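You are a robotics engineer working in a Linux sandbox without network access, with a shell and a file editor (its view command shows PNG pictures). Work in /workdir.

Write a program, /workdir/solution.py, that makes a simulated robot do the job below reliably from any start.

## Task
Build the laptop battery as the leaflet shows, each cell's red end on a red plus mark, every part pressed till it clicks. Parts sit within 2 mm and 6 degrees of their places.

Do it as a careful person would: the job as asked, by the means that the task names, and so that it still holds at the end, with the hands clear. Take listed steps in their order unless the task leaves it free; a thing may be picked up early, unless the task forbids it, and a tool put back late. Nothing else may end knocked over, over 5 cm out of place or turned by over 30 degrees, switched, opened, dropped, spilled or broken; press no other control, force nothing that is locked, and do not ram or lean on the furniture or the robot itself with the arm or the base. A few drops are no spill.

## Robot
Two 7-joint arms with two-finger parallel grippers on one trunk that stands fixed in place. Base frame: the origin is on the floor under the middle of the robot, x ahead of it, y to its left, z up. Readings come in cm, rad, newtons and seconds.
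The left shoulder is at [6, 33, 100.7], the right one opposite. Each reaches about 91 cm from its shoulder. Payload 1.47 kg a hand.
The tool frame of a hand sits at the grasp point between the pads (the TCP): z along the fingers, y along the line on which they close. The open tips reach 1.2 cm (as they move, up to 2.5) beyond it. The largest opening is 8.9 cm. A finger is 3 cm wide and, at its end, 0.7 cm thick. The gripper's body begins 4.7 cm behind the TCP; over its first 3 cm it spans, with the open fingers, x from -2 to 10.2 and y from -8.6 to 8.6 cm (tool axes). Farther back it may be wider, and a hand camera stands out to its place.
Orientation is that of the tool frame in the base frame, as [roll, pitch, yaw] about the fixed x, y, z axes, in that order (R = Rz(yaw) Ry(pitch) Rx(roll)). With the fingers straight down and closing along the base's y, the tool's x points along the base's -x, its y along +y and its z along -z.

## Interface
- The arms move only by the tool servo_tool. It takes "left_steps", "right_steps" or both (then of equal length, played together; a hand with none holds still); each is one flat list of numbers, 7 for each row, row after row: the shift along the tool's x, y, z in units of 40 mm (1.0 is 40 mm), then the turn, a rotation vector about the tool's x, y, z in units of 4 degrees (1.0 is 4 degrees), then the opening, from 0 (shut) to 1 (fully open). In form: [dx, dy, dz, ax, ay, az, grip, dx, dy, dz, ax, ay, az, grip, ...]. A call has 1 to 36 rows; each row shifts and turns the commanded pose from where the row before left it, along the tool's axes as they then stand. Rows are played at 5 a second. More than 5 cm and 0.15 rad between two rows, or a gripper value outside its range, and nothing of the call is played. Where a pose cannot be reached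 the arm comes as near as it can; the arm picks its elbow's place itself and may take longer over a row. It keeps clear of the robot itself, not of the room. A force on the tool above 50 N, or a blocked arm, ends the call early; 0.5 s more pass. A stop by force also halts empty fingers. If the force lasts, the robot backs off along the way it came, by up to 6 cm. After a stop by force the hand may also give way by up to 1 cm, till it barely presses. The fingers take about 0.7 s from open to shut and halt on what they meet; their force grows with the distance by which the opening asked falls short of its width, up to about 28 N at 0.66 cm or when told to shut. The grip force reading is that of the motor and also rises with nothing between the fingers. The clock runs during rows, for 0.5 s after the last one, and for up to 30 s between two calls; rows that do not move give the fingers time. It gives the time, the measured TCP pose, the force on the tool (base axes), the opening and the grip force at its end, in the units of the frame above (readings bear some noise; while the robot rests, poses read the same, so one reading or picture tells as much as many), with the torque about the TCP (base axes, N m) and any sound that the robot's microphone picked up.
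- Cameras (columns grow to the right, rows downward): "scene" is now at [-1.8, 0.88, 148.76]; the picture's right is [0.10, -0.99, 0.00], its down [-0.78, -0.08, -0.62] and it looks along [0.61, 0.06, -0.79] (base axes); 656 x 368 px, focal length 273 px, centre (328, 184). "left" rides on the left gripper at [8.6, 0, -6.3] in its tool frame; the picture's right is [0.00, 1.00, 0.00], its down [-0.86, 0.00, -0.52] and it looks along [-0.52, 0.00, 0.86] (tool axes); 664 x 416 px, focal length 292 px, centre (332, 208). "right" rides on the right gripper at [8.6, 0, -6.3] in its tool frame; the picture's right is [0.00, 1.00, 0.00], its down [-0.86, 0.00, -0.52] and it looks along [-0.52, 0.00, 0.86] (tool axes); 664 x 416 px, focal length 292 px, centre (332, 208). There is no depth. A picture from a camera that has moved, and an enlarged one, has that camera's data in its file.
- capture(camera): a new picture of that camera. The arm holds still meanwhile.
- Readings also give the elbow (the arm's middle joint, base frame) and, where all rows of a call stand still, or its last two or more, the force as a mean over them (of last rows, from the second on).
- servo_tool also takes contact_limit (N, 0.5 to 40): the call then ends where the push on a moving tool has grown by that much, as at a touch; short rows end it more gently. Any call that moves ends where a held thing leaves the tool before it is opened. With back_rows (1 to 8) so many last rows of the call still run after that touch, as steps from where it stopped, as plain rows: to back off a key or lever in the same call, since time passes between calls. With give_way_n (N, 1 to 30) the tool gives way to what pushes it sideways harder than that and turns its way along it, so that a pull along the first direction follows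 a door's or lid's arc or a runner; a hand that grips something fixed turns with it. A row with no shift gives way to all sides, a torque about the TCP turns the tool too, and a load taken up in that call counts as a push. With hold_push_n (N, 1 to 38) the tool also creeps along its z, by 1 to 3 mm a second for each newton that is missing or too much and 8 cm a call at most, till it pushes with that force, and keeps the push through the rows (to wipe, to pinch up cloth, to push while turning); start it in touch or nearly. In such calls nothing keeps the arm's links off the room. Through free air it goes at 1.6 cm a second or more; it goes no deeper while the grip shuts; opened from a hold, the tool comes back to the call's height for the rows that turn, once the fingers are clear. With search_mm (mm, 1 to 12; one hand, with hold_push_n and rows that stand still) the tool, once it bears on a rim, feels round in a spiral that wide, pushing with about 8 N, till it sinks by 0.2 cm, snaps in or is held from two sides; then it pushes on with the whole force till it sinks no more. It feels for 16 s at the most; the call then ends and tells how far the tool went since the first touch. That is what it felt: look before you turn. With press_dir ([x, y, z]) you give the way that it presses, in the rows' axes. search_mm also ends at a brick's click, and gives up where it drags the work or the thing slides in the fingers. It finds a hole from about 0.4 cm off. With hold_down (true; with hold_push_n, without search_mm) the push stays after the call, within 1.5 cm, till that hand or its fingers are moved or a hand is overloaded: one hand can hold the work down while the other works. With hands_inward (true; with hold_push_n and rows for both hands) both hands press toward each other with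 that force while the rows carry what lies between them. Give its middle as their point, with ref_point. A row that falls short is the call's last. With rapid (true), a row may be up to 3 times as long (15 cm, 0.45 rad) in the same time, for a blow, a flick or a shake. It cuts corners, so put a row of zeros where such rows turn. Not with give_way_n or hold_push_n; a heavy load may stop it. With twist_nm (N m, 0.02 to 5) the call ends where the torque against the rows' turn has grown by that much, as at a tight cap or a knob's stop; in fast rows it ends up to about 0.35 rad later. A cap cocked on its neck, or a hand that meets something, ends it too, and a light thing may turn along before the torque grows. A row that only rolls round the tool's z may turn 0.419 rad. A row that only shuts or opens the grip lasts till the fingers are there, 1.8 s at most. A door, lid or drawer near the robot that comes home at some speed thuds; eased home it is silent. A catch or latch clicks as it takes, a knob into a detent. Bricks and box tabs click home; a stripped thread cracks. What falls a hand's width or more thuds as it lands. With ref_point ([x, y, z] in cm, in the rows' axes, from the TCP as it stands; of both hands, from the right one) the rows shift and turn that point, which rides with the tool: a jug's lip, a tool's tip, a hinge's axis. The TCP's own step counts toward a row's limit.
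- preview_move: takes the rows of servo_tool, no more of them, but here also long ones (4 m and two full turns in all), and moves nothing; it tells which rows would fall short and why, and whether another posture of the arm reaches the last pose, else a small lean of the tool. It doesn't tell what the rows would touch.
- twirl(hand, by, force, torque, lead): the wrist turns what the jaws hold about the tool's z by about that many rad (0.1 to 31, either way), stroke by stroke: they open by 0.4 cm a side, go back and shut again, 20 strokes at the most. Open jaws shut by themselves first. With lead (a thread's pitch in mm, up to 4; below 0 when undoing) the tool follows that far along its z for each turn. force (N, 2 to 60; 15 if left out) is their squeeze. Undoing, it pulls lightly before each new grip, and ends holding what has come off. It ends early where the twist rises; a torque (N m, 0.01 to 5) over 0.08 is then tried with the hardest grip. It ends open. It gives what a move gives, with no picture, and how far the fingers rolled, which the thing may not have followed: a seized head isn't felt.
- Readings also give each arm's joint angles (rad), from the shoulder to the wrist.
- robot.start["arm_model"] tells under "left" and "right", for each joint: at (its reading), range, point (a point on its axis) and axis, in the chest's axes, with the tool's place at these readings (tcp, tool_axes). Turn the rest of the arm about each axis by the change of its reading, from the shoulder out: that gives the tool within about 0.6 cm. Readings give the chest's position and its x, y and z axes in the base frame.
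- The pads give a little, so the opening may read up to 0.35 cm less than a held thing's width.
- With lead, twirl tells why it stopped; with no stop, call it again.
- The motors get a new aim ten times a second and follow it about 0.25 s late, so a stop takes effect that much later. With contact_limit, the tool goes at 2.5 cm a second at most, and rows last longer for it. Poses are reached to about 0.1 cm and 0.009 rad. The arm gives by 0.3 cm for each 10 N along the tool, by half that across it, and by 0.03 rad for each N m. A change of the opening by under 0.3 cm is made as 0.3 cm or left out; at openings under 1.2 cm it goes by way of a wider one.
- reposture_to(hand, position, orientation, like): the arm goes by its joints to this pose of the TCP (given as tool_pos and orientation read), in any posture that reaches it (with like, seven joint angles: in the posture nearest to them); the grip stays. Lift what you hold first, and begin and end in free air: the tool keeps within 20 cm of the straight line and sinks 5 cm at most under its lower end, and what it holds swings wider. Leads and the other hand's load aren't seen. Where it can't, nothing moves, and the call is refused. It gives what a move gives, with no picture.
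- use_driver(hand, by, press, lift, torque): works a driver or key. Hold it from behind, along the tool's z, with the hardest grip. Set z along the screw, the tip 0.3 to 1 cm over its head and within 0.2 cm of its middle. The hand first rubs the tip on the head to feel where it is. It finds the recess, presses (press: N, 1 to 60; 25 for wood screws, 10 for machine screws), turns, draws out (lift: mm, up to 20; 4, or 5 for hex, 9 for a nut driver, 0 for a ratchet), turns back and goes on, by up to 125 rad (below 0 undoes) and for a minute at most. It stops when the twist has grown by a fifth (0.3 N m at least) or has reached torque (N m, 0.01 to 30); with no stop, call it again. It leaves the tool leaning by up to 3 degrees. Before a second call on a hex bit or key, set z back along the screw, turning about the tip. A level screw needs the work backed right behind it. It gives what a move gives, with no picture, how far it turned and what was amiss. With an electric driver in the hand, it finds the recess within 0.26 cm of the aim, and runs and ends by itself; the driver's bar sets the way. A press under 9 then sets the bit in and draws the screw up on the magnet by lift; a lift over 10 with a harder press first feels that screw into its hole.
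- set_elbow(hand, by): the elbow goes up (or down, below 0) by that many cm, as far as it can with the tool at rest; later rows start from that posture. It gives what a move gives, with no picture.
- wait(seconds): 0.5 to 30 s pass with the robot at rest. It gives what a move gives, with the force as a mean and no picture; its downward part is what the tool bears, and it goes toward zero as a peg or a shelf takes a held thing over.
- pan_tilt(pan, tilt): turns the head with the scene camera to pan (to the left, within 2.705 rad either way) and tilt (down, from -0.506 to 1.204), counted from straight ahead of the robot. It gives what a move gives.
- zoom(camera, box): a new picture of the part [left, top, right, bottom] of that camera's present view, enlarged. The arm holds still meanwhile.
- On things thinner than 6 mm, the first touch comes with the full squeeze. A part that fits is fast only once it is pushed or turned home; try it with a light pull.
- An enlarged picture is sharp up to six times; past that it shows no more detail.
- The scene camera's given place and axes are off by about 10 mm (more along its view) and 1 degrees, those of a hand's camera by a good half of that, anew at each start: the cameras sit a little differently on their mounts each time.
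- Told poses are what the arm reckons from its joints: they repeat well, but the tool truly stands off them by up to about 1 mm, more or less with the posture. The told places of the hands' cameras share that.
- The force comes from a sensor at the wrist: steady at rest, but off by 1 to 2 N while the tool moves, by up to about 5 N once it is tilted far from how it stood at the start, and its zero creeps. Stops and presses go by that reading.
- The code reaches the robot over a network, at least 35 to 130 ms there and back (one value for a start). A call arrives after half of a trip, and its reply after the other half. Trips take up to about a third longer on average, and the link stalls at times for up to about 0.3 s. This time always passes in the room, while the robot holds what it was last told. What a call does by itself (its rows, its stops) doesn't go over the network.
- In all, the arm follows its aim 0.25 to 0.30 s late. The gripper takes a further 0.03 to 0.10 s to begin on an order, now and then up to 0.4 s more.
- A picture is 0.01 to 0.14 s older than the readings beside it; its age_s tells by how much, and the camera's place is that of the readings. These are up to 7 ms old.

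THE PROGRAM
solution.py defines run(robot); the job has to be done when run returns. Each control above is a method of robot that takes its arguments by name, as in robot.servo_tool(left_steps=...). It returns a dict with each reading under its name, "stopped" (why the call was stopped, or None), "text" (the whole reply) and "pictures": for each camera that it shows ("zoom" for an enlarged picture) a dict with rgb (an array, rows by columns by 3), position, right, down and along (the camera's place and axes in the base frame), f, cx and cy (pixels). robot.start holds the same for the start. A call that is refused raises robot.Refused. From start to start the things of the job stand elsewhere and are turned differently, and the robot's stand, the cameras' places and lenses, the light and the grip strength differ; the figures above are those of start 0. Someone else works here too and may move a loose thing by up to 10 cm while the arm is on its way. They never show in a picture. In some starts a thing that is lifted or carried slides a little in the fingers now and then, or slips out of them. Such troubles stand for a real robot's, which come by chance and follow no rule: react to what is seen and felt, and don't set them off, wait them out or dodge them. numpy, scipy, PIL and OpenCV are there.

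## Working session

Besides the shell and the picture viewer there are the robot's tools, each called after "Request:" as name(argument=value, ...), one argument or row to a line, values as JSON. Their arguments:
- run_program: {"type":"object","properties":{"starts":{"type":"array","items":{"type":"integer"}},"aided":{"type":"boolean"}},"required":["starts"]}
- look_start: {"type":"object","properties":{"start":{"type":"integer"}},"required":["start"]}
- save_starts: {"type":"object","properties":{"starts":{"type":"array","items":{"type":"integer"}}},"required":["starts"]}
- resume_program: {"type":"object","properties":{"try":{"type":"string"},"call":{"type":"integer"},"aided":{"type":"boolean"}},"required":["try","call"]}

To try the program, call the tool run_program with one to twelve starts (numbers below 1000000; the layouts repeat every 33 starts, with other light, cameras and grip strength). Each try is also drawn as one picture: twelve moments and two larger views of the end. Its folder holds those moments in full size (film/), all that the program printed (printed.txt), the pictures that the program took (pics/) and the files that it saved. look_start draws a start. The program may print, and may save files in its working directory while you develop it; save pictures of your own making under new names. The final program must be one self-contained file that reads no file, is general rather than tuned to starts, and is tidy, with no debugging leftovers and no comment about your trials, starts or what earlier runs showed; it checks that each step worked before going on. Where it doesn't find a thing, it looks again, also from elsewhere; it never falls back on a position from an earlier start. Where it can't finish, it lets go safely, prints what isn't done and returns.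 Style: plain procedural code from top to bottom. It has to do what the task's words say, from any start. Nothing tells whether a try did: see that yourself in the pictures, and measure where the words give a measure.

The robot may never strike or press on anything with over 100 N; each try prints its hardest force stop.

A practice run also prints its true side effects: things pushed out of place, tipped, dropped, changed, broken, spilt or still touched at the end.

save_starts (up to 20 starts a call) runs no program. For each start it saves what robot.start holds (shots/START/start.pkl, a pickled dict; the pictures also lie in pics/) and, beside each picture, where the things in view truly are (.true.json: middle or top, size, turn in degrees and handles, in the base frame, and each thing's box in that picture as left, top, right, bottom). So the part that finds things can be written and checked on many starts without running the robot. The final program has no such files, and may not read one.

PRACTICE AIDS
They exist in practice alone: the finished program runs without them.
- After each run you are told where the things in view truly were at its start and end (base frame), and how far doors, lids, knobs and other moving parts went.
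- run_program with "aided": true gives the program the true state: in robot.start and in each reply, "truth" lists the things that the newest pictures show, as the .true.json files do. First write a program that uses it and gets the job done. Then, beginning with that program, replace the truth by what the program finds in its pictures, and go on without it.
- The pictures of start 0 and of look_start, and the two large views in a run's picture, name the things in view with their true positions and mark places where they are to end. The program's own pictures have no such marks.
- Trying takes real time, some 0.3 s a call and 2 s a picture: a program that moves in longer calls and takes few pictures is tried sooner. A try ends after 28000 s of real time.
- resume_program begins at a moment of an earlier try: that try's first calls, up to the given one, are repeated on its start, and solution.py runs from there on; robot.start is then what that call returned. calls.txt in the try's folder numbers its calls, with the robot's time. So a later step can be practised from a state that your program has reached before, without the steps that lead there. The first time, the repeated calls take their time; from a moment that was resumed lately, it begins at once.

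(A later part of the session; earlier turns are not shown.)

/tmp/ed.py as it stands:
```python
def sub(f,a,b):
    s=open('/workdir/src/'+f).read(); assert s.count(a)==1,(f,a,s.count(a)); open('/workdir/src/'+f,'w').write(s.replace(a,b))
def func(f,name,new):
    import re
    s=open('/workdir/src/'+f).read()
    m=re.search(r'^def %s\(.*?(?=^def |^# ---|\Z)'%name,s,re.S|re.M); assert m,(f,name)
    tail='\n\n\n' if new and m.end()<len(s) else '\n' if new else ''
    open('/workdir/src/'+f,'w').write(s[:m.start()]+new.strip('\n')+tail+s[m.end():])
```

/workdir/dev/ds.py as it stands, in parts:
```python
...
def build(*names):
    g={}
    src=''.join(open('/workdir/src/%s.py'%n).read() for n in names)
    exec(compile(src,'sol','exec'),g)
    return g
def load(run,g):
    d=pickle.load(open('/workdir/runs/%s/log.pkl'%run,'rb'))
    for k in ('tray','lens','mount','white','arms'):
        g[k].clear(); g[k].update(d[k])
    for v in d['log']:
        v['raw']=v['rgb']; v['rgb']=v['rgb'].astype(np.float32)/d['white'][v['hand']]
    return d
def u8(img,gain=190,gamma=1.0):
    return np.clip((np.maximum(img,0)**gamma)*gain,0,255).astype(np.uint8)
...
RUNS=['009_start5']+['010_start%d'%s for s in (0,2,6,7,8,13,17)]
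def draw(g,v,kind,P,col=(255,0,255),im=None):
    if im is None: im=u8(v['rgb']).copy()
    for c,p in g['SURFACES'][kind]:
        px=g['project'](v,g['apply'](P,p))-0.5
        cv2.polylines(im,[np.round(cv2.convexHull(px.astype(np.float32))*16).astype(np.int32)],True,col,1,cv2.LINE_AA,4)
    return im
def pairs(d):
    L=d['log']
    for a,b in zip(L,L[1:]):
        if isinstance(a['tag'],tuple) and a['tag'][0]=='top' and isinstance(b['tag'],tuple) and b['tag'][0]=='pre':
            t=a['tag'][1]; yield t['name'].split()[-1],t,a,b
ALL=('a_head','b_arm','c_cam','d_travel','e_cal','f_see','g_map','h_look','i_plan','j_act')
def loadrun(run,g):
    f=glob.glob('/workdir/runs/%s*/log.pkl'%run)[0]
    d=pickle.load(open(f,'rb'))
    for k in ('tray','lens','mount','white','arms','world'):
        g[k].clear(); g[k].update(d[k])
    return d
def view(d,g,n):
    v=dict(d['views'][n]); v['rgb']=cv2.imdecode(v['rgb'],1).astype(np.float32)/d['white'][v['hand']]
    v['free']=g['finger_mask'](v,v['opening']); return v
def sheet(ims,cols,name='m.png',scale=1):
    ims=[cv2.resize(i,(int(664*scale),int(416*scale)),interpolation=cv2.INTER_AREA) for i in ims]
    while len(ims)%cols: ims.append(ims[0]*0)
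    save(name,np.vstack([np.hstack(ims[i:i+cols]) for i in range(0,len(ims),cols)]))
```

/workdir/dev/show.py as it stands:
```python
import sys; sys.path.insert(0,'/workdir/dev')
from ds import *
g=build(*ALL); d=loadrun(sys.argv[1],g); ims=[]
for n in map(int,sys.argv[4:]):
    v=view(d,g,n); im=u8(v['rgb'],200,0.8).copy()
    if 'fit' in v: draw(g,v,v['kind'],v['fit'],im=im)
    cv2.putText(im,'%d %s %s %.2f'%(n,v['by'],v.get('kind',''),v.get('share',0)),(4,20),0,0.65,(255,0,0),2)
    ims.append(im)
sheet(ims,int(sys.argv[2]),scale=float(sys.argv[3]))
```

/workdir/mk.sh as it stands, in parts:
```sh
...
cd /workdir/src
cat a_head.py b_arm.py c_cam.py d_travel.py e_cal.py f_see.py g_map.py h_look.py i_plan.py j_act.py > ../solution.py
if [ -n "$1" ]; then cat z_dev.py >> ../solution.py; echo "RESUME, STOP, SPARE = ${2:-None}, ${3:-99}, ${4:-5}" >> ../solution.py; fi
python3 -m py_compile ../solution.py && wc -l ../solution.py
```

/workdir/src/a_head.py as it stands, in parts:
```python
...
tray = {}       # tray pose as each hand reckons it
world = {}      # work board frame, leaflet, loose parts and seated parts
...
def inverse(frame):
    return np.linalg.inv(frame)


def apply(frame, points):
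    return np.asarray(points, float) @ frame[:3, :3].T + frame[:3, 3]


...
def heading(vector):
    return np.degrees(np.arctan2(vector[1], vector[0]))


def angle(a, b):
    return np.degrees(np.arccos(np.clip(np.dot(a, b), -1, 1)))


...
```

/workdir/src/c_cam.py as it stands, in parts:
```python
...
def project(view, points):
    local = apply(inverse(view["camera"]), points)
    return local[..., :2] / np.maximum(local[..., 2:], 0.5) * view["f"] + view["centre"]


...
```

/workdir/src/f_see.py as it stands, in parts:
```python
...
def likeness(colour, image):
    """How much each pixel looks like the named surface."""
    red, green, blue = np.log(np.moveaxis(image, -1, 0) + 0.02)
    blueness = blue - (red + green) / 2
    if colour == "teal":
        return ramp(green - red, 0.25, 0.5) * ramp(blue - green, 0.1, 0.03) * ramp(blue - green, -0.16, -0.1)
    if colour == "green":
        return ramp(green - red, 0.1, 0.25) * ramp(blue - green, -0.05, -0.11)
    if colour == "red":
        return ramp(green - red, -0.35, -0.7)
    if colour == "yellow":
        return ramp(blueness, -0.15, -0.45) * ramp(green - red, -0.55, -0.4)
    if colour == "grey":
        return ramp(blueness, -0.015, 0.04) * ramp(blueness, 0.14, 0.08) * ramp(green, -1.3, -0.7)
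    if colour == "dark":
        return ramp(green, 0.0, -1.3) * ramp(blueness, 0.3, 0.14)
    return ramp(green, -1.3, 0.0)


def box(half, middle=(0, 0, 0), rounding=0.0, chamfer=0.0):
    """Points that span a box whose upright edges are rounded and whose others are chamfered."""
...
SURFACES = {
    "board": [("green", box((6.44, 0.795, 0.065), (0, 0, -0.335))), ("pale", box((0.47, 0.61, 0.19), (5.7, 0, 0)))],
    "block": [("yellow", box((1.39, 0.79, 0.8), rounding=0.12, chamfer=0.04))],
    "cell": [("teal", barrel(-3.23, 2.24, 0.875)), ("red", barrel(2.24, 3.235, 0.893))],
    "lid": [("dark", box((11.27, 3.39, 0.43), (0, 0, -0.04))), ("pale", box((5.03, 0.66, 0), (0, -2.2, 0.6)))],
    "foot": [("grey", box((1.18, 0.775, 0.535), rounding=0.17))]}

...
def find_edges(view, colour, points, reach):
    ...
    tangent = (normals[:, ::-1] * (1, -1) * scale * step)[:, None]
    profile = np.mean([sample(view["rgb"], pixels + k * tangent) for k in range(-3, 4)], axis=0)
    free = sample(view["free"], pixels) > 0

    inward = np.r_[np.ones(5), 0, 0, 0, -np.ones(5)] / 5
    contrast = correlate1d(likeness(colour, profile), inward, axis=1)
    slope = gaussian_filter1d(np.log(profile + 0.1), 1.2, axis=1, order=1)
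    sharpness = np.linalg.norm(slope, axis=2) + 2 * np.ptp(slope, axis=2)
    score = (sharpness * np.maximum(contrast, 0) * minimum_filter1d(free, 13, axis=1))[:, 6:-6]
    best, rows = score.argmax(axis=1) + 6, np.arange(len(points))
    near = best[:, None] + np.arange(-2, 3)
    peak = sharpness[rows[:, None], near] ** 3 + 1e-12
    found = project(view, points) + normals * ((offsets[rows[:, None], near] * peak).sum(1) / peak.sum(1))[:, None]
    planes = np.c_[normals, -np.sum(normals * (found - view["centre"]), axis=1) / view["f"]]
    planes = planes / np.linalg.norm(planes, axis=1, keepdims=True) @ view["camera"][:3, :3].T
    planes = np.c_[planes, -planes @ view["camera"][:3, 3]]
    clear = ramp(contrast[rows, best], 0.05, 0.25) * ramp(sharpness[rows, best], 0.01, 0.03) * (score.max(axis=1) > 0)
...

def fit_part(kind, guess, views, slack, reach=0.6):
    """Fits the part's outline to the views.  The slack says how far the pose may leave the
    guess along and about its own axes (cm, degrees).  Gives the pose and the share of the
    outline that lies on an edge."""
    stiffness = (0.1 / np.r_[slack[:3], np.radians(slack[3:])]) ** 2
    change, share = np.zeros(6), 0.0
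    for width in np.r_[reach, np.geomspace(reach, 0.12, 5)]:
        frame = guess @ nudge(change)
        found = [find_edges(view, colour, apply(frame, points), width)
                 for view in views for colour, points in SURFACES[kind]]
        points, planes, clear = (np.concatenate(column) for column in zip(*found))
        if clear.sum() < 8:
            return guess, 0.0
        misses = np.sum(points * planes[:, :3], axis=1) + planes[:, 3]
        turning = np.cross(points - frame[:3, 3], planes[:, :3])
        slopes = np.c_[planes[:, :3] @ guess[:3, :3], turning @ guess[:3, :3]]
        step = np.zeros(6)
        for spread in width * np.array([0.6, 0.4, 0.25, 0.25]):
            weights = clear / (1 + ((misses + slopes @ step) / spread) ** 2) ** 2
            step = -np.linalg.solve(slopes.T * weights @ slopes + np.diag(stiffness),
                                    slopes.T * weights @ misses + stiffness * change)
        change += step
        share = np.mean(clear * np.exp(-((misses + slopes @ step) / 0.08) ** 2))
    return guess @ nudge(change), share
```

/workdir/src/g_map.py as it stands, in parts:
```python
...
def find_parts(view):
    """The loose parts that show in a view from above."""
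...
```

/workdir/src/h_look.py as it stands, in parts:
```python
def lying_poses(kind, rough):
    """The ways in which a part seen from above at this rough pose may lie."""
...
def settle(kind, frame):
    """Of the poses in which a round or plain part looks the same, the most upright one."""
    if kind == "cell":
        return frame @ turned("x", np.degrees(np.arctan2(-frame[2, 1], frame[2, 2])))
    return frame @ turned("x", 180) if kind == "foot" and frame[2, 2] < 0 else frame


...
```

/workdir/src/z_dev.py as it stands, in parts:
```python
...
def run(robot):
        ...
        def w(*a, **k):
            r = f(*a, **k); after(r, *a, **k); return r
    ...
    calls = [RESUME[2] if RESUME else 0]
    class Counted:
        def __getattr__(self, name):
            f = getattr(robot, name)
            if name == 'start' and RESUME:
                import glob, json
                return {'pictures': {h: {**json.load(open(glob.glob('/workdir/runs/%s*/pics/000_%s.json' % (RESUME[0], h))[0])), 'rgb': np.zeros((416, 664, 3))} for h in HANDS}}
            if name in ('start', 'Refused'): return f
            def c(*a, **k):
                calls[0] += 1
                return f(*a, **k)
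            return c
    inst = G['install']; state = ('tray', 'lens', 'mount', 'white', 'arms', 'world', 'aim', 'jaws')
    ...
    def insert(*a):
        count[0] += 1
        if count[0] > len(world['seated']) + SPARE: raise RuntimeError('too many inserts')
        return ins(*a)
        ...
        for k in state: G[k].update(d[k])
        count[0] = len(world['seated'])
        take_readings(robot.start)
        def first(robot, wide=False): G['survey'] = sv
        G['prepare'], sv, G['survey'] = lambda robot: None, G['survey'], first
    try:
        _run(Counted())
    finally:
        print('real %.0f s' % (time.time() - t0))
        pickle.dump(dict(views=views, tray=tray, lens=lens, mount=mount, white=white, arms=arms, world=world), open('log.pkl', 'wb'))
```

```bash
cd /workdir; cut -c1-170 runs/015_start0/printed.txt | head -120
```

```text
[ 104] == step 0 board call 75
[ 112] examine left board [52.1, 4.0, 75.9] v3 ERR [0.06, 0.01, -0.16] yaw 0 tilt 0/0 sh 0.68
[ 112]  plan left w1.6 gap0.6 lean0 roll0 tip[1.4, -0.0, -0.12]
[ 125]  pick ok sh 0.77 shift [-0.0, 0.02, -0.0] open 1.65 None
[ 127]  held v4 [-0.0, 0.03, 0.04] [0.1, 0.3, -0.1] sh 0.84/0.84 ERR [0.05, 0.09, -0.21] yaw 0 tilt 4/0 off [0.06, -0.02, -0.03]
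[ 132]   feel True over seat 0.79 [-0.1, 0.6, 0.5]
[ 137]   round ['the left tool went since the first touch: [-0.19, 0.01, -0.76]'] [-0.1, 0.3, 1.5]
[ 144]   press clicked [[-1.0, 1.0, 11.0], [-3.0, 2.0, 14.0], [-3.0, 2.0, 15.0]]
[ 148]  insert in
[ 160]  check v6 True [0.02, -0.05, 0.01] [1.3, 0.2, 0.0] sh 0.72 ERR [0.02, -0.03, -0.11] yaw 0 tilt 0/1
[ 160] == step 1 block call 118
[ 177] examine right block [56.2, -26.8, 75.6] v11 ERR [-0.01, 0.0, -0.06] yaw 0 tilt 0/1 sh 0.98
[ 177]  plan right w1.6 gap0.6 lean1 roll1 tip[-0.0, 0.0, 0.33]
[ 194]  pick ok sh 0.99 shift [-0.02, -0.02, 0.0] open 1.59 None
[ 200]  held v12 [0.05, 0.05, -0.07] [0.0, 0.0, 0.0] sh 0.96/0.96 ERR [0.05, -0.07, -0.01] yaw 0 tilt 1/0 off [-0.01, -0.0, -0.02]
[ 206]   feel True over seat 0.17 [-0.2, -0.3, 0.9]
[ 210]  insert in
[ 216]   feel True over seat 0.14 [0.1, -0.6, 1.4]
[ 225]   press clicked [[-2.0, -1.0, 14.0], [-4.0, -2.0, 17.0], [-3.0, -2.0, 17.0]]
[ 237]  check v14 True [-0.03, 0.04, -0.01] [-2.0, -0.3, -0.1] sh 0.92 ERR [0.05, 0.01, -0.04] yaw -0 tilt 0/2
[ 237] == step 2 cell call 171
[ 251] examine left cell [43.9, 15.3, 75.7] v18 ERR [0.06, -0.0, -0.09] yaw 0 tilt 9/0 sh 0.82
[ 251]  plan left w1.8 gap0.6 lean0 roll0 tip[0.0, -0.0, -0.35]
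[ 265]  pick ok sh 0.85 shift [-0.02, 0.02, 0.0] open 1.81 None
[ 268]  held v19 [0.03, -0.01, 0.03] [-0.0, 0.1, 0.0] sh 0.71/0.71 ERR [0.01, 0.1, -0.15] yaw -0 tilt 9/0 off [0.05, 0.03, -0.01]
[ 273]   feel True over seat 0.52 [0.0, -0.1, -0.5]
[ 276]  insert in
[ 282]   feel True over seat 0.57 [0.1, 0.1, 0.4]
[ 288]   press clicked [[-1.0, 1.0, 7.0], [-1.0, -0.0, 6.0], [-0.0, -0.0, 6.0]]
[ 301]  check v21 True [0.04, 0.01, 0.17] [0.0, 0.4, 0.0] sh 0.69 ERR [0.08, -0.04, -0.0] yaw 0 tilt 5/0
[ 301] == step 3 cell call 216
[ 315] examine right cell [46.7, -19.8, 75.7] v25 ERR [-0.06, 0.03, -0.01] yaw -0 tilt 9/0 sh 0.86
[ 315]  plan right w1.8 gap0.6 lean0 roll0 tip[0.0, -0.0, -0.35]
[ 328]  pick ok sh 0.85 shift [0.04, -0.02, -0.0] open 1.81 None
[ 332]  held v26 [-0.01, 0.04, 0.07] [-0.0, -0.2, 0.0] sh 0.62/0.62 ERR [0.04, 0.03, -0.0] yaw 0 tilt 9/0 off [-0.02, 0.04, 0.0]
[ 337]   feel True over seat 0.59 [0.4, -0.7, 0.6]
[ 341]  insert in
[ 347]   feel True over seat 0.58 [0.3, -0.4, 0.7]
[ 353]   press clicked [[-0.0, -1.0, 5.0], [0.0, -0.0, 5.0], [0.0, -0.0, 6.0]]
[ 365]  check v28 True [0.03, -0.05, 0.13] [0.0, 0.3, 0.2] sh 0.67 ERR [-0.04, -0.04, 0.05] yaw 0 tilt 5/0
[ 365] == step 4 cell call 262
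[ 380] examine left cell [52.2, 32.3, 75.7] v32 ERR [0.12, 0.03, -0.05] yaw 0 tilt 9/0 sh 0.86
[ 380]  plan left w1.8 gap0.6 lean0 roll0 tip[0.0, 0.0, -0.35]
[ 386]  pick FAILED sh 0.00 shift [0.0, 0.0, 0.0] open 2.97 None
[ 393] examine left cell [52.2, 32.3, 75.7] v34 FAILED sh 0.84
[ 413] SURVEY False ce ce fo li ce ce fo 
[ 426] examine left cell [51.9, 22.2, 75.7] v41 ERR [0.03, 0.07, -0.11] yaw 0 tilt 9/0 sh 0.83
[ 426]  plan left w1.8 gap0.6 lean0 roll0 tip[0.0, -0.0, -0.35]
[ 440]  pick ok sh 0.86 shift [-0.02, 0.01, 0.0] open 1.81 None
[ 441]    STOPPED stopped (left hand): the held thing left the tool; the commanded pose is now the measured one
[ 441]  insert LOST
[ 460] SURVEY False ce ce fo li ce ce fo 
[ 473] examine left cell [53.0, 21.4, 75.7] v49 ERR [0.04, -0.01, -0.1] yaw -0 tilt 9/0 sh 0.85
[ 473]  plan left w1.8 gap0.6 lean0 roll0 tip[-0.0, -0.0, -0.35]
[ 487]  pick ok sh 0.86 shift [-0.01, 0.02, 0.0] open 1.81 None
[ 491]  held v50 [-0.03, -0.01, 0.09] [-0.0, -0.5, 0.0] sh 0.68/0.68 ERR [-0.01, -0.04, -0.07] yaw 0 tilt 9/0 off [0.02, 0.03, 0.01]
[ 497]   feel True over seat 0.60 [-0.1, -0.5, 0.3]
[ 500]  insert in
[ 506]   feel True over seat 0.55 [-0.5, 0.1, 0.7]
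[ 513]   press clicked [[-1.0, 0.0, 6.0], [0.0, 0.0, 6.0], [-0.0, 0.0, 6.0]]
[ 526]  check v52 True [-0.02, -0.01, 0.14] [0.0, -0.3, 0.4] sh 0.69 ERR [0.07, 0.01, -0.03] yaw 0 tilt 18/0
[ 526] == step 5 cell call 375
[ 539] examine left cell [58.2, 29.2, 75.7] v56 ERR [0.1, 0.02, -0.06] yaw -0 tilt 172/0 sh 0.88
[ 539]  plan left w1.8 gap0.6 lean0 roll0 tip[-0.0, -0.0, -0.35]
[ 552]  pick ok sh 0.86 shift [-0.0, -0.01, -0.0] open 1.81 None
[ 554]  held v57 [-0.03, -0.0, 0.05] [-0.0, -0.4, 0.0] sh 0.72/0.72 ERR [0.0, -0.08, -0.01] yaw 0 tilt 172/0 off [0.03, -0.0, 0.01]
[ 560]   feel True over seat 0.62 [0.3, -0.5, -0.2]
[ 564]  insert in
[ 570]   feel True over seat 0.56 [0.1, -0.3, 0.4]
[ 575]   press clicked [[0.0, -1.0, 6.0], [-0.0, 0.0, 5.0], [0.0, 0.0, 5.0]]
[ 588]  check v59 True [-0.07, -0.01, 0.26] [0.0, 0.5, 0.1] sh 0.72 ERR [0.05, 0.06, 0.09] yaw 0 tilt 162/0
[ 588] == step 6 cell call 418
[ 602] examine right cell [69.8, -22.6, 75.7] v63 ERR [-0.04, -0.03, 0.02] yaw 0 tilt 9/0 sh 0.86
[ 602]  plan right w1.8 gap0.6 lean0 roll0 tip[-0.0, -0.0, -0.35]
[ 615]  pick ok sh 0.84 shift [0.03, -0.07, -0.0] open 1.81 None
[ 617]  held v64 [0.01, 0.05, 0.04] [-0.0, -0.1, 0.1] sh 0.64/0.64 ERR [0.03, 0.02, -0.03] yaw 0 tilt 9/0 off [-0.03, 0.04, 0.01]
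[ 623]   feel True over seat 0.60 [0.8, 0.0, 0.0]
[ 626]  insert in
[ 632]   feel True over seat 0.54 [0.1, -0.5, 0.6]
[ 638]   press clicked [[-0.0, -1.0, 6.0], [0.0, -0.0, 5.0], [0.0, -1.0, 5.0]]
[ 650]  check v66 True [-0.01, -0.07, 0.12] [0.0, 0.6, 0.0] sh 0.70 ERR [-0.07, -0.01, 0.14] yaw 0 tilt 5/1
[ 650] == step 7 cell call 464
[ 662] examine right cell [74.9, -20.5, 75.7] v70 ERR [-0.02, -0.02, -0.05] yaw -1 tilt 9/0 sh 0.84
[ 662]  plan right w1.8 gap0.6 lean0 roll0 tip[0.0, -0.0, -0.35]
[ 675]  pick ok sh 0.85 shift [-0.05, -0.01, 0.0] open 1.81 None
[ 680]  held v71 [-0.01, 0.06, 0.08] [-0.0, -0.4, 0.0] sh 0.60/0.60 ERR [0.07, -0.03, -0.14] yaw 0 tilt 9/0 off [0.0, -0.02, -0.03]
[ 686]   feel True over seat 0.56 [0.3, -0.3, 0.3]
[ 689]  insert in
[ 695]   feel True over seat 0.55 [0.1, -0.8, 0.3]
[ 702]   press clicked [[-0.0, 0.0, 6.0], [-0.0, 0.0, 6.0], [-1.0, -1.0, 6.0]]
[ 714]  check v73 True [0.01, -0.06, 0.11] [0.0, -0.1, 0.0] sh 0.71 ERR [-0.05, -0.02, 0.13] yaw 0 tilt 21/0
[ 714] == step 8 lid call 509
[ 729] examine left lid [71.8, 1.9, 75.4] v77 ERR [0.07, -0.01, -0.08] yaw 0 tilt 0/1 sh 0.89
[ 729]  plan left w2.0 gap0.6 lean7 roll-1 tip[0.02, 0.0, 0.96]
[ 744]  pick ok sh 0.96 shift [-0.02, 0.05, 0.0] open 2.0 None
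[ 746]  held v78 [-0.02, -0.0, -0.06] [-0.2, 0.1, -0.1] sh 0.97/0.97 ERR [0.05, -0.01, -0.0] yaw -0 tilt 1/0 off [0.08, 0.06, -0.02]
[ 751]   feel True over seat 0.64 [-0.4, 0.0, 1.1]
[ 769]   round ['the left tool went since the first touch: [-0.27, -0.11, -0.53]'] [-1.1, 0.8, 8.9]
[ 777]   press clicked [[-1.0, 1.0, 20.0], [-2.0, 1.0, 22.0], [-3.0, 2.0, 23.0]]
[ 780]  insert in
[ 792]  check v80 True [0.01, -0.02, 0.09] [0.9, -0.0, 0.0] sh 0.86 ERR [0.04, -0.01, -0.03] yaw 0 tilt 0/1
[ 792] == step 9 foot call 554
[ 807] examine left foot [61.3, 24.1, 75.3] v85 ERR [0.09, 0.01, -0.13] yaw 0 tilt 0/1 sh 0.89
[ 807]  plan left w1.6 gap0.6 lean1 roll-0 tip[-0.0, 0.0, 0.23]
[ 821]  pick ok sh 0.93 shift [0.0, 0.02, 0.0] open 1.51 None
[ 824]  held v86 [-0.7, 0.04, -0.51] [-0.0, 12.0, -0.0] sh 0.00/0.56 ERR [0.07, -0.52, -0.77] yaw -0 tilt 1/12 off [0.04, 0.09, 0.02]
[ 830]   feel False over seat -0.54 [-0.4, -0.8, 0.7]
[ 833]  held v87 [0.0, 0.06, -0.0] [0.0, -0.0, 0.0] sh 0.54/0.54 ERR [-0.04, -0.36, -0.89] yaw -0 tilt 11/0 off [0.04, 0.06, -0.01]
[ 839]   feel False over seat -0.59 [-0.6, -0.5, 0.7]
[ 842]  held v88 [0.0, 0.01, -0.0] [0.0, 0.0, 0.0] sh 0.55/0.55 ERR [-0.06, -0.39, -0.86] yaw -0 tilt 11/0 off [0.07, 0.03, -0.09]
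[ 847]   feel False over seat -0.57 [-0.3, -0.6, 0.3]
[ 850]  held v89 [-0.0, 0.0, 0.0] [0.0, 0.0, 0.0] sh 0.57/0.57 ERR [-0.03, -0.32, -0.88] yaw -0 tilt 11/0 off [0.09, 0.0, -0.11]
[ 863]  insert SET DOWN
[ 877] examine right foot [53.5, -5.5, 74.7] v94 ERR [-0.06, -0.01, 0.48] yaw 1 tilt 0/69 sh 0.75
[ 877]  plan right w2.4 gap0.6 lean7 roll-1 tip[-0.0, -0.53, 0.87]
[ 896]  pick ok sh 0.55 shift [0.06, 0.33, -0.12] open 2.32 None
[ 908]  insert SET DOWN
[ 925] examine right foot [53.5, -5.5, 75.7] v99 ERR [0.01, 0.07, 0.41] yaw -0 tilt 0/69 sh 0.72
[ 925]  plan right w2.4 gap0.6 lean7 roll1 tip[-0.0, -0.53, 0.87]
[ 946]  pick ok sh 0.59 shift [-0.29, -0.08, 0.08] open 2.32 None
```

View /workdir/runs/015_start0/film.png

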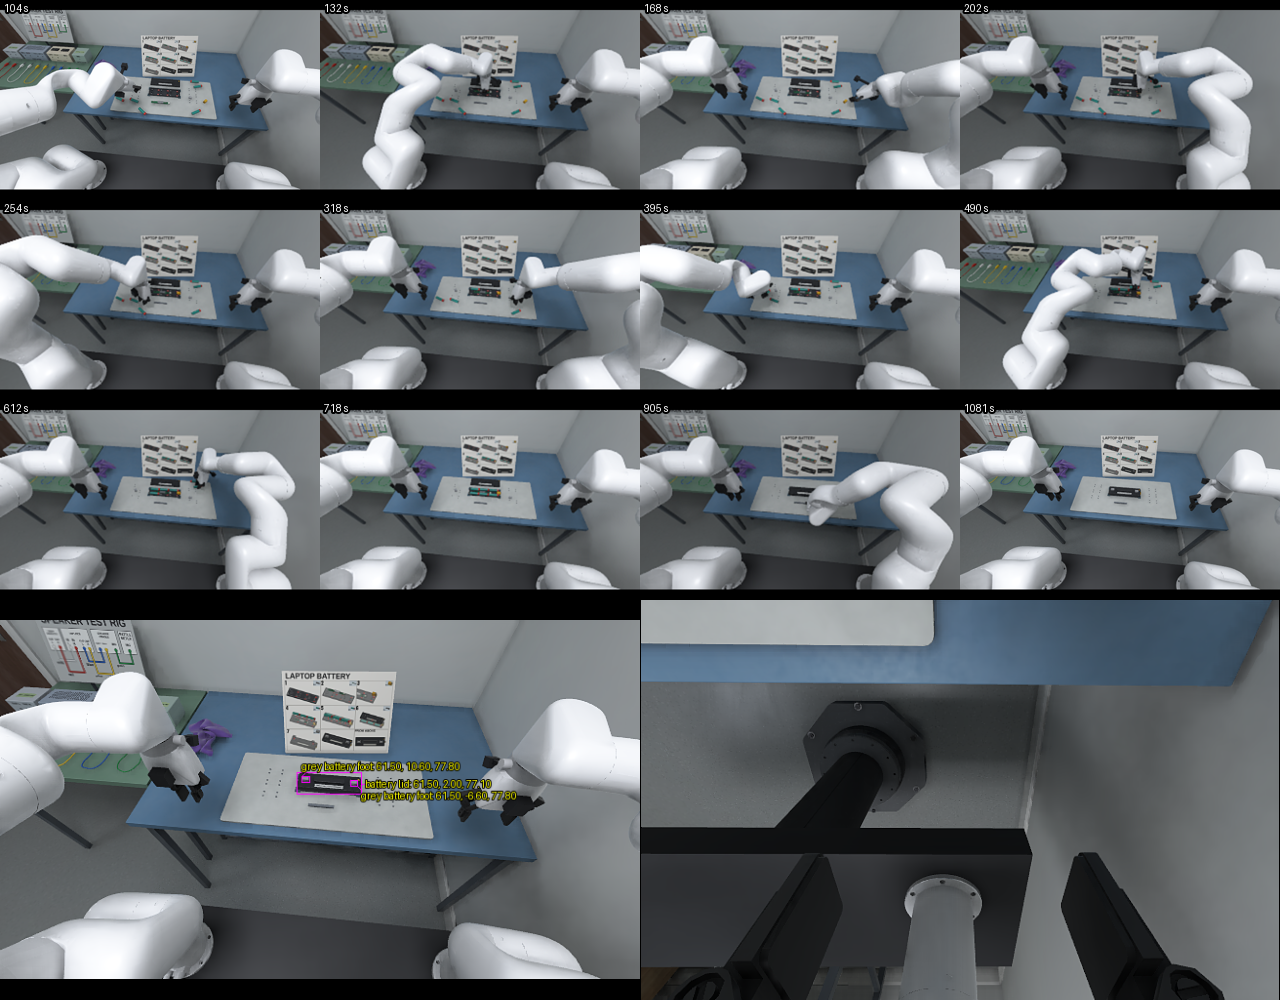

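```bash
cd /workdir; python3 dev/show.py 015 3 0.75 86 87 105 92 93 94 97 98 99 114 107 108
```

```text
(no output)
```

View /workdir/pics/m.png

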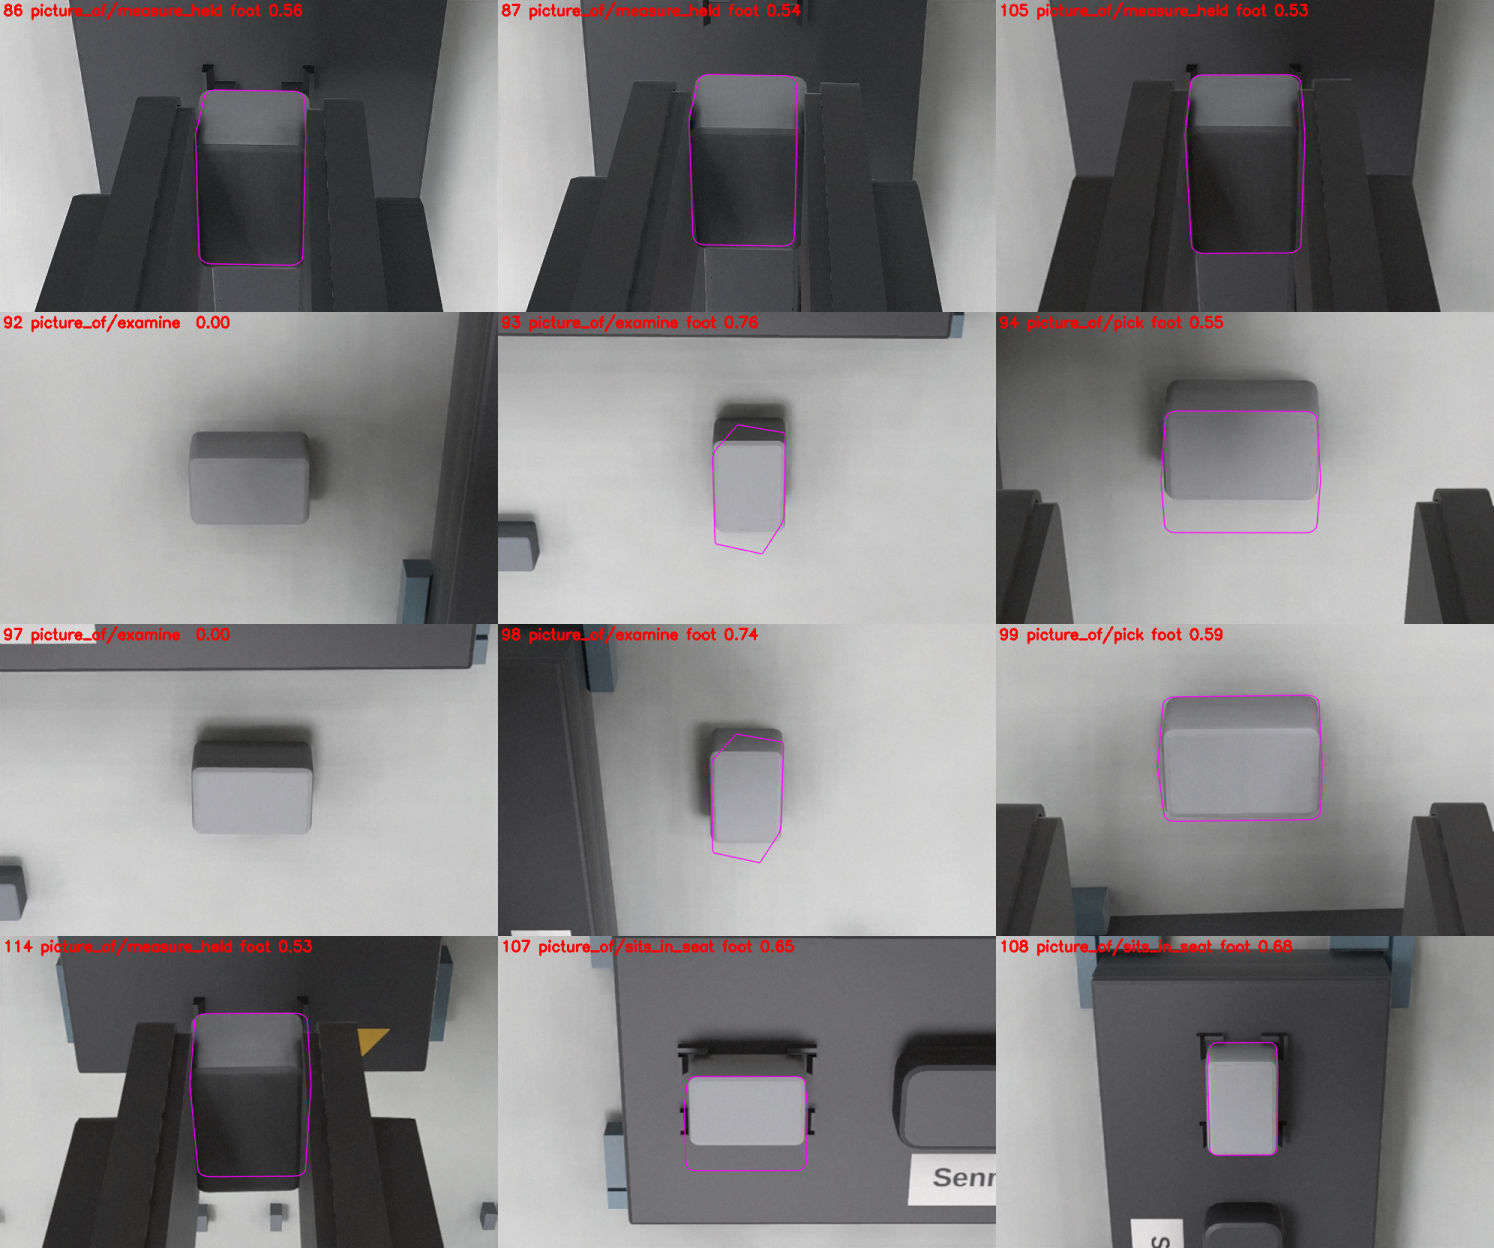

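```bash
cd /workdir; cat > /tmp/f1.py <<'E'
import sys; sys.path.insert(0,'/workdir/dev')
from ds import *
g=build(*ALL); d=loadrun('015',g)
np.set_printoptions(precision=2,suppress=True)
s=pickle.load(open('runs/015_start0/snap9.pkl','rb')); g['world'].update(s['world'])
ims=[]
for n0 in (90,95):
    top=view(d,g,n0); P=[p for p in g['find_parts'](top) if p['kind']=='foot']; 
    print([(p['pose'][:3,3],g['heading'](p['pose'][:3,0])) for p in P],[(t['centre'],t['yaw']) for t in top['truth'] if 'foot' in t['name']])
    vs=[view(d,g,n0+k) for k in (1,2,3)]
    t=min([t for t in top['truth'] if 'foot' in t['name']],key=lambda t:abs(t['centre'][0]-53))
    G=g['pose'](t['centre'])@g['turned']('z',t['yaw'])
    F,sh=g['fit_part']('foot',G,vs,(2,2,2,30,30,30)); print(F[:3,3],g['angle'](F[:3,2],(0,0,1)),sh)
    for v in vs:
        im=draw(g,v,'foot',F)
        pts,pl,cl=g['find_edges'](v,'grey',g['apply'](F,g['SURFACES']['foot'][0][1]),0.12)
        for p,c in zip(g['project'](v,pts),cl): cv2.circle(im,(int(p[0]),int(p[1])),2,(int(255*(1-c)),int(255*c),0),-1)
        ims.append(im)
    for v in vs: ims.append(u8(np.dstack([g['likeness']('grey',v['rgb'])]*3),255))
sheet(ims,3,scale=.75)
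E
python3 /tmp/f1.py
```

```text
[(array([54.04, -5.57, 75.32]), np.float64(0.31015283840075314))] [([54.1, -5.6, 75.3], 0.0), ([58.7, -16.6, 75.3], 72.0)]
[54.07 -5.62 75.27] 2.5591311225527984 0.7426774927856122
[(array([54.7 , -5.5 , 75.32]), np.float64(-90.51263770248539))] [([54.7, -5.6, 75.3], 89.0), ([58.7, -16.6, 75.3], 72.0)]
[54.71 -5.56 75.24] 1.93518134563254 0.7296766354380176
```

View /workdir/pics/m.png

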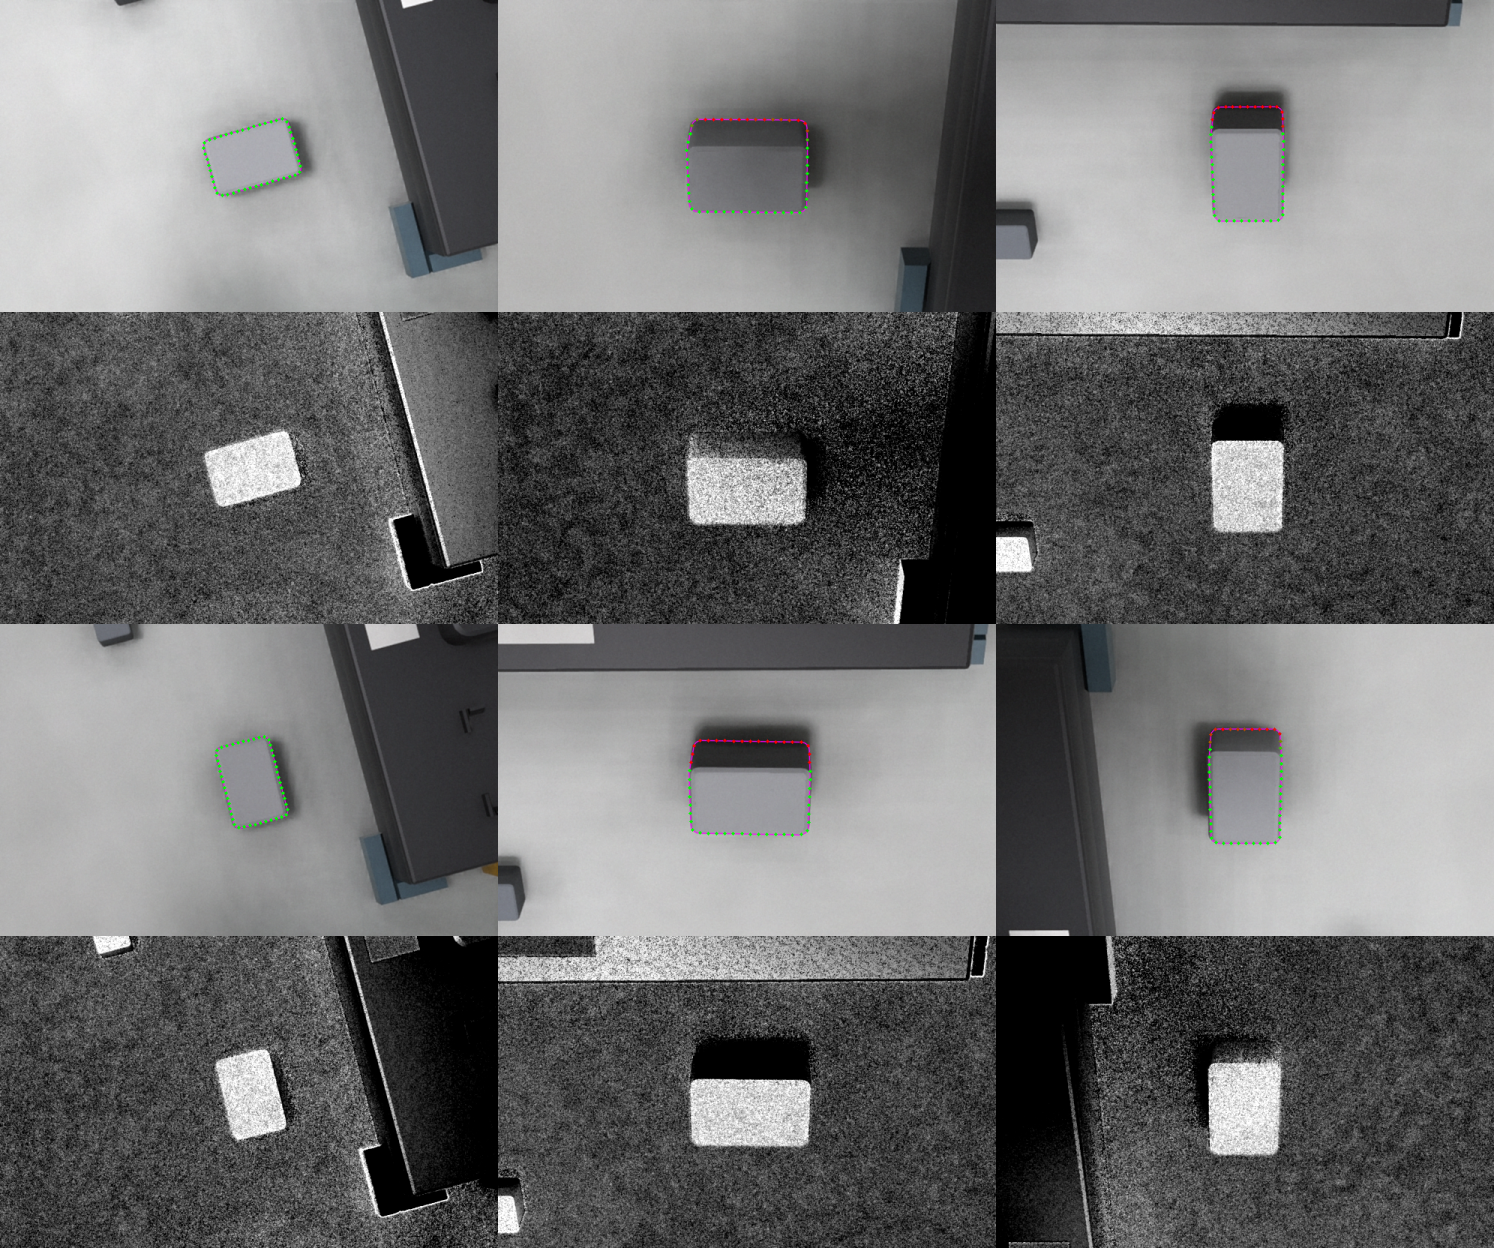

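```bash
cd /workdir; cp -r src /tmp/src_v1; cat /tmp/fit2.py; cat > /tmp/e3.py <<'E'
from ed import *
sub('z_dev.py','''                calls[0] += 1
                return f(*a, **k)
''','''                calls[0] += 1; t = time.time()
                try: return f(*a, **k)
                finally: spent[name] = spent.get(name, np.zeros(2)) + (1, time.time() - t)
''')
sub('z_dev.py','''    class Counted''','''    spent = {}
    class Counted''')
sub('z_dev.py',"print('real %.0f s' % (time.time() - t0))","print('real %.0f s, cpu %.0f' % (time.time() - t0, time.process_time()), {k: R2(v, 0) for k, v in spent.items()})")
E
cd /tmp; python3 e3.py
```

```text
import sys,time; sys.path.insert(0,'/workdir/dev')
from ds import *
g=build('a_head','b_arm','c_cam','f_see','g_map','h_look'); globals().update({k:v for k,v in g.items() if not k.startswith('__')})
out=[]
for r in RUNS:
    d=load(r,g)
    for k,t,a,b in pairs(d):
        world.update(bench=tray[a['hand']],leaflet=np.full(960,99.),loose=[],seated=[])
        f=[p for p in find_parts(a) if p['kind']==k]
        if not f: out.append('%s %s NOT FOUND'%(k,r)); continue
        p=min(f,key=lambda p:np.linalg.norm(p['pose'][:3,3]-t['centre']))
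        t0=time.time()
        F,s=locate(k,p['pose'],[a,b]); e=''
        if k=='block':
            G,sc=block_sense(F,[a,b]); e=str(sc)
            if G is not None: F=G
            else: e+=' NONE'
        P=np.array(t['centre'])-(0,0,.45*(k=='lid'))
        out.append('%-6s %-7s tilt %2d sh %.2f d %s tilt %.1f dyaw %.1f z %.2f %.1fs %s'%(k,r[4:],t['tilt'],s,np.round(F[:3,3]-P,2),angle(F[:3,2],(0,0,1)),(heading(F[:3,0])-t['yaw']+180)%360-180,F[2,3]-tray[a['hand']][2,3],time.time()-t0,e))
print('\n'.join(o for i,o in enumerate(sorted(out)) if not o.startswith(('cell','board')) or i%3==0 or 'NOT' in o))
```

```bash
cd /workdir; cat > /tmp/e4.py <<'E'
from ed import *
sub('f_see.py','''    "foot": [("grey", box((1.18, 0.775, 0.535), rounding=0.17))]}''','''    "foot": [("grey", box((1.18, 0.775, 0.535), rounding=0.17)),
             *[("grey", box((1.16, 0.755, 0), (0, 0, z), 0.17)) for z in (0.535, -0.535)]]}''')
sub('f_see.py','''    score = (sharpness''','''    if colour == "grey":
        # Shaded grey has no tint, but its edges are crisper than those of shadows.
        step_up = slope.mean(axis=2)
        contrast = np.maximum(contrast, 9 * np.abs(step_up - gaussian_filter1d(step_up, 4, axis=1)))
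    score = (sharpness''')
sub('f_see.py','''                 for view in views for colour, points in SURFACES[kind]]''','''                 for view in views for colour, points in SURFACES[kind] if faces(view, frame, points)]''')
sub('f_see.py','''def fit_part(''','''def faces(view, frame, points):
    """Whether the surface is turned to the camera; a flat one shows from its outer side only."""
    eye = apply(inverse(frame), view["camera"][:3, 3])
    return np.ptp(points[:, 2]) > 0 or eye[2] * np.sign(points[0, 2]) > 0.3 * np.linalg.norm(eye)


def fit_part(''')
E
cd /tmp; python3 e4.py; cat > /tmp/foot.py <<'E'
import sys,time; sys.path.insert(0,'/workdir/dev')
from ds import *
g=build(*ALL); globals().update({k:v for k,v in g.items() if not k.startswith('__')})
KIND=sys.argv[1]; ims=[]
def case(tag,vs,rough,t):
    t0=time.time(); k=KIND
    slack = (2, 2, 2, 0.1 if k == "cell" else 30, 30, 30)
    fits=[fit_part(k,G,vs,slack) for G in lying_poses(k,rough)]
    F,s=max(fits,key=lambda f:f[1])
    other=max([f[1] for f in fits if abs(f[0][:3,2]@F[:3,2])<0.96 and k=='foot' or abs(f[0][:3,0]@F[:3,0])<0.96]+[0])
    F,s=fit_part(k,F,vs,slack,.25); F=settle(k,F)
    print('%-10s tilt %3d sh %.2f other %.2f d %s tilt %.1f dyaw %.1f %.1fs'%(tag,t['tilt'],s,other,np.round(F[:3,3]-t['centre'],2),angle(F[:3,2],(0,0,1)),(heading(F[:3,0])-t['yaw']+90)%180-90,time.time()-t0))
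for r in RUNS:
    d=load(r,g)
    for k,t,a,b in pairs(d):
        if k!=KIND: continue
        world.update(bench=tray[a['hand']],leaflet=np.full(960,99.),loose=[],seated=[])
        f=[p for p in find_parts(a) if p['kind']==k]
        if not f: print('NOT FOUND',r); continue
        case(r[4:],[a,b],min(f,key=lambda p:np.linalg.norm(p['pose'][:3,3]-t['centre']))['pose'],t)
for r in sys.argv[2:]:
    d=loadrun(r,g); V=d['views']
    for n,v in enumerate(V):
        if v['by'].startswith('examine') and any(w.get('kind')==KIND and w['by']=='picture_of/examine' for w in V[n+1:n+4]) and V[n+1]['by']=='picture_of/examine':
            vs=[view(d,g,m) for m in itertools.takewhile(lambda m:V[m]['by']=='picture_of/examine',range(n+1,len(V)))]
            c=min([t for t in vs[0]['truth'] if KIND in t['name']],key=lambda t:np.linalg.norm(project(vs[0],t['centre'])-(332,208)))
            world.update(loose=[],seated=[p for p in world['seated'] if p['kind']!=KIND])
            f=[p for p in find_parts(view(d,g,n)) if p['kind']==KIND]
            case('%s v%d'%(r,n),vs,min(f,key=lambda p:np.linalg.norm(p['pose'][:3,3]-c['centre']))['pose'],c)
E
python3 /tmp/foot.py foot 015
```

```text
start5     tilt   0 sh 0.92 other 0.81 d [-0.02  0.1  -0.02] tilt 0.3 dyaw -0.2 2.3s
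start5     tilt   0 sh 0.93 other 0.80 d [ 0.03 -0.01 -0.1 ] tilt 0.3 dyaw 0.6 2.3s
start0     tilt   0 sh 0.88 other 0.76 d [ 0.01 -0.01 -0.01] tilt 0.8 dyaw 0.4 2.6s
start0     tilt   0 sh 0.91 other 0.79 d [ 0.09  0.03 -0.11] tilt 0.2 dyaw 0.6 2.5s
start2     tilt   0 sh 0.94 other 0.82 d [0.   0.03 0.04] tilt 0.1 dyaw 0.4 1.7s
start2     tilt   0 sh 0.92 other 0.78 d [-0.03 -0.11 -0.06] tilt 0.8 dyaw 0.3 1.5s
start6     tilt   0 sh 0.93 other 0.80 d [-0.09  0.05  0.01] tilt 0.6 dyaw -0.5 2.2s
start6     tilt   0 sh 0.94 other 0.79 d [-0.02  0.03 -0.02] tilt 1.0 dyaw -0.2 2.2s
start7     tilt  32 sh 0.93 other 0.70 d [ 0.08 -0.04 -0.1 ] tilt 31.2 dyaw 0.1 2.2s
start7     tilt   0 sh 0.91 other 0.79 d [-0.07  0.09 -0.17] tilt 1.3 dyaw -0.1 2.2s
start8     tilt   0 sh 0.96 other 0.82 d [0.02 0.07 0.24] tilt 0.5 dyaw -0.0 1.8s
start8     tilt   0 sh 0.91 other 0.77 d [-0.09  0.08 -0.01] tilt 0.3 dyaw 0.6 1.5s
start13    tilt   0 sh 0.93 other 0.82 d [0.   0.02 0.09] tilt 0.4 dyaw -0.3 2.1s
start13    tilt   0 sh 0.96 other 0.83 d [-0.08  0.25  0.01] tilt 1.1 dyaw 0.2 2.1s
start17    tilt  28 sh 0.79 other 0.75 d [ 0.56 -0.12  0.55] tilt 82.5 dyaw -3.4 1.7s
start17    tilt   0 sh 0.92 other 0.82 d [-0.07  0.02  0.03] tilt 0.1 dyaw -0.4 1.6s
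015 v81    tilt   0 sh 0.91 other 0.65 d [ 0.09  0.   -0.12] tilt 0.4 dyaw 0.4 4.1s
015 v90    tilt   0 sh 0.90 other 0.67 d [-0.02 -0.01 -0.01] tilt 1.5 dyaw 0.9 4.0s
015 v95    tilt   0 sh 0.90 other 0.68 d [ 0.01  0.05 -0.07] tilt 0.5 dyaw 0.2 4.0s
015 v100   tilt   0 sh 0.88 other 0.68 d [ 0.01 -0.01  0.05] tilt 2.3 dyaw 0.6 4.0s
015 v109   tilt   0 sh 0.91 other 0.67 d [ 0.   -0.02  0.02] tilt 0.3 dyaw -0.7 4.0s
```

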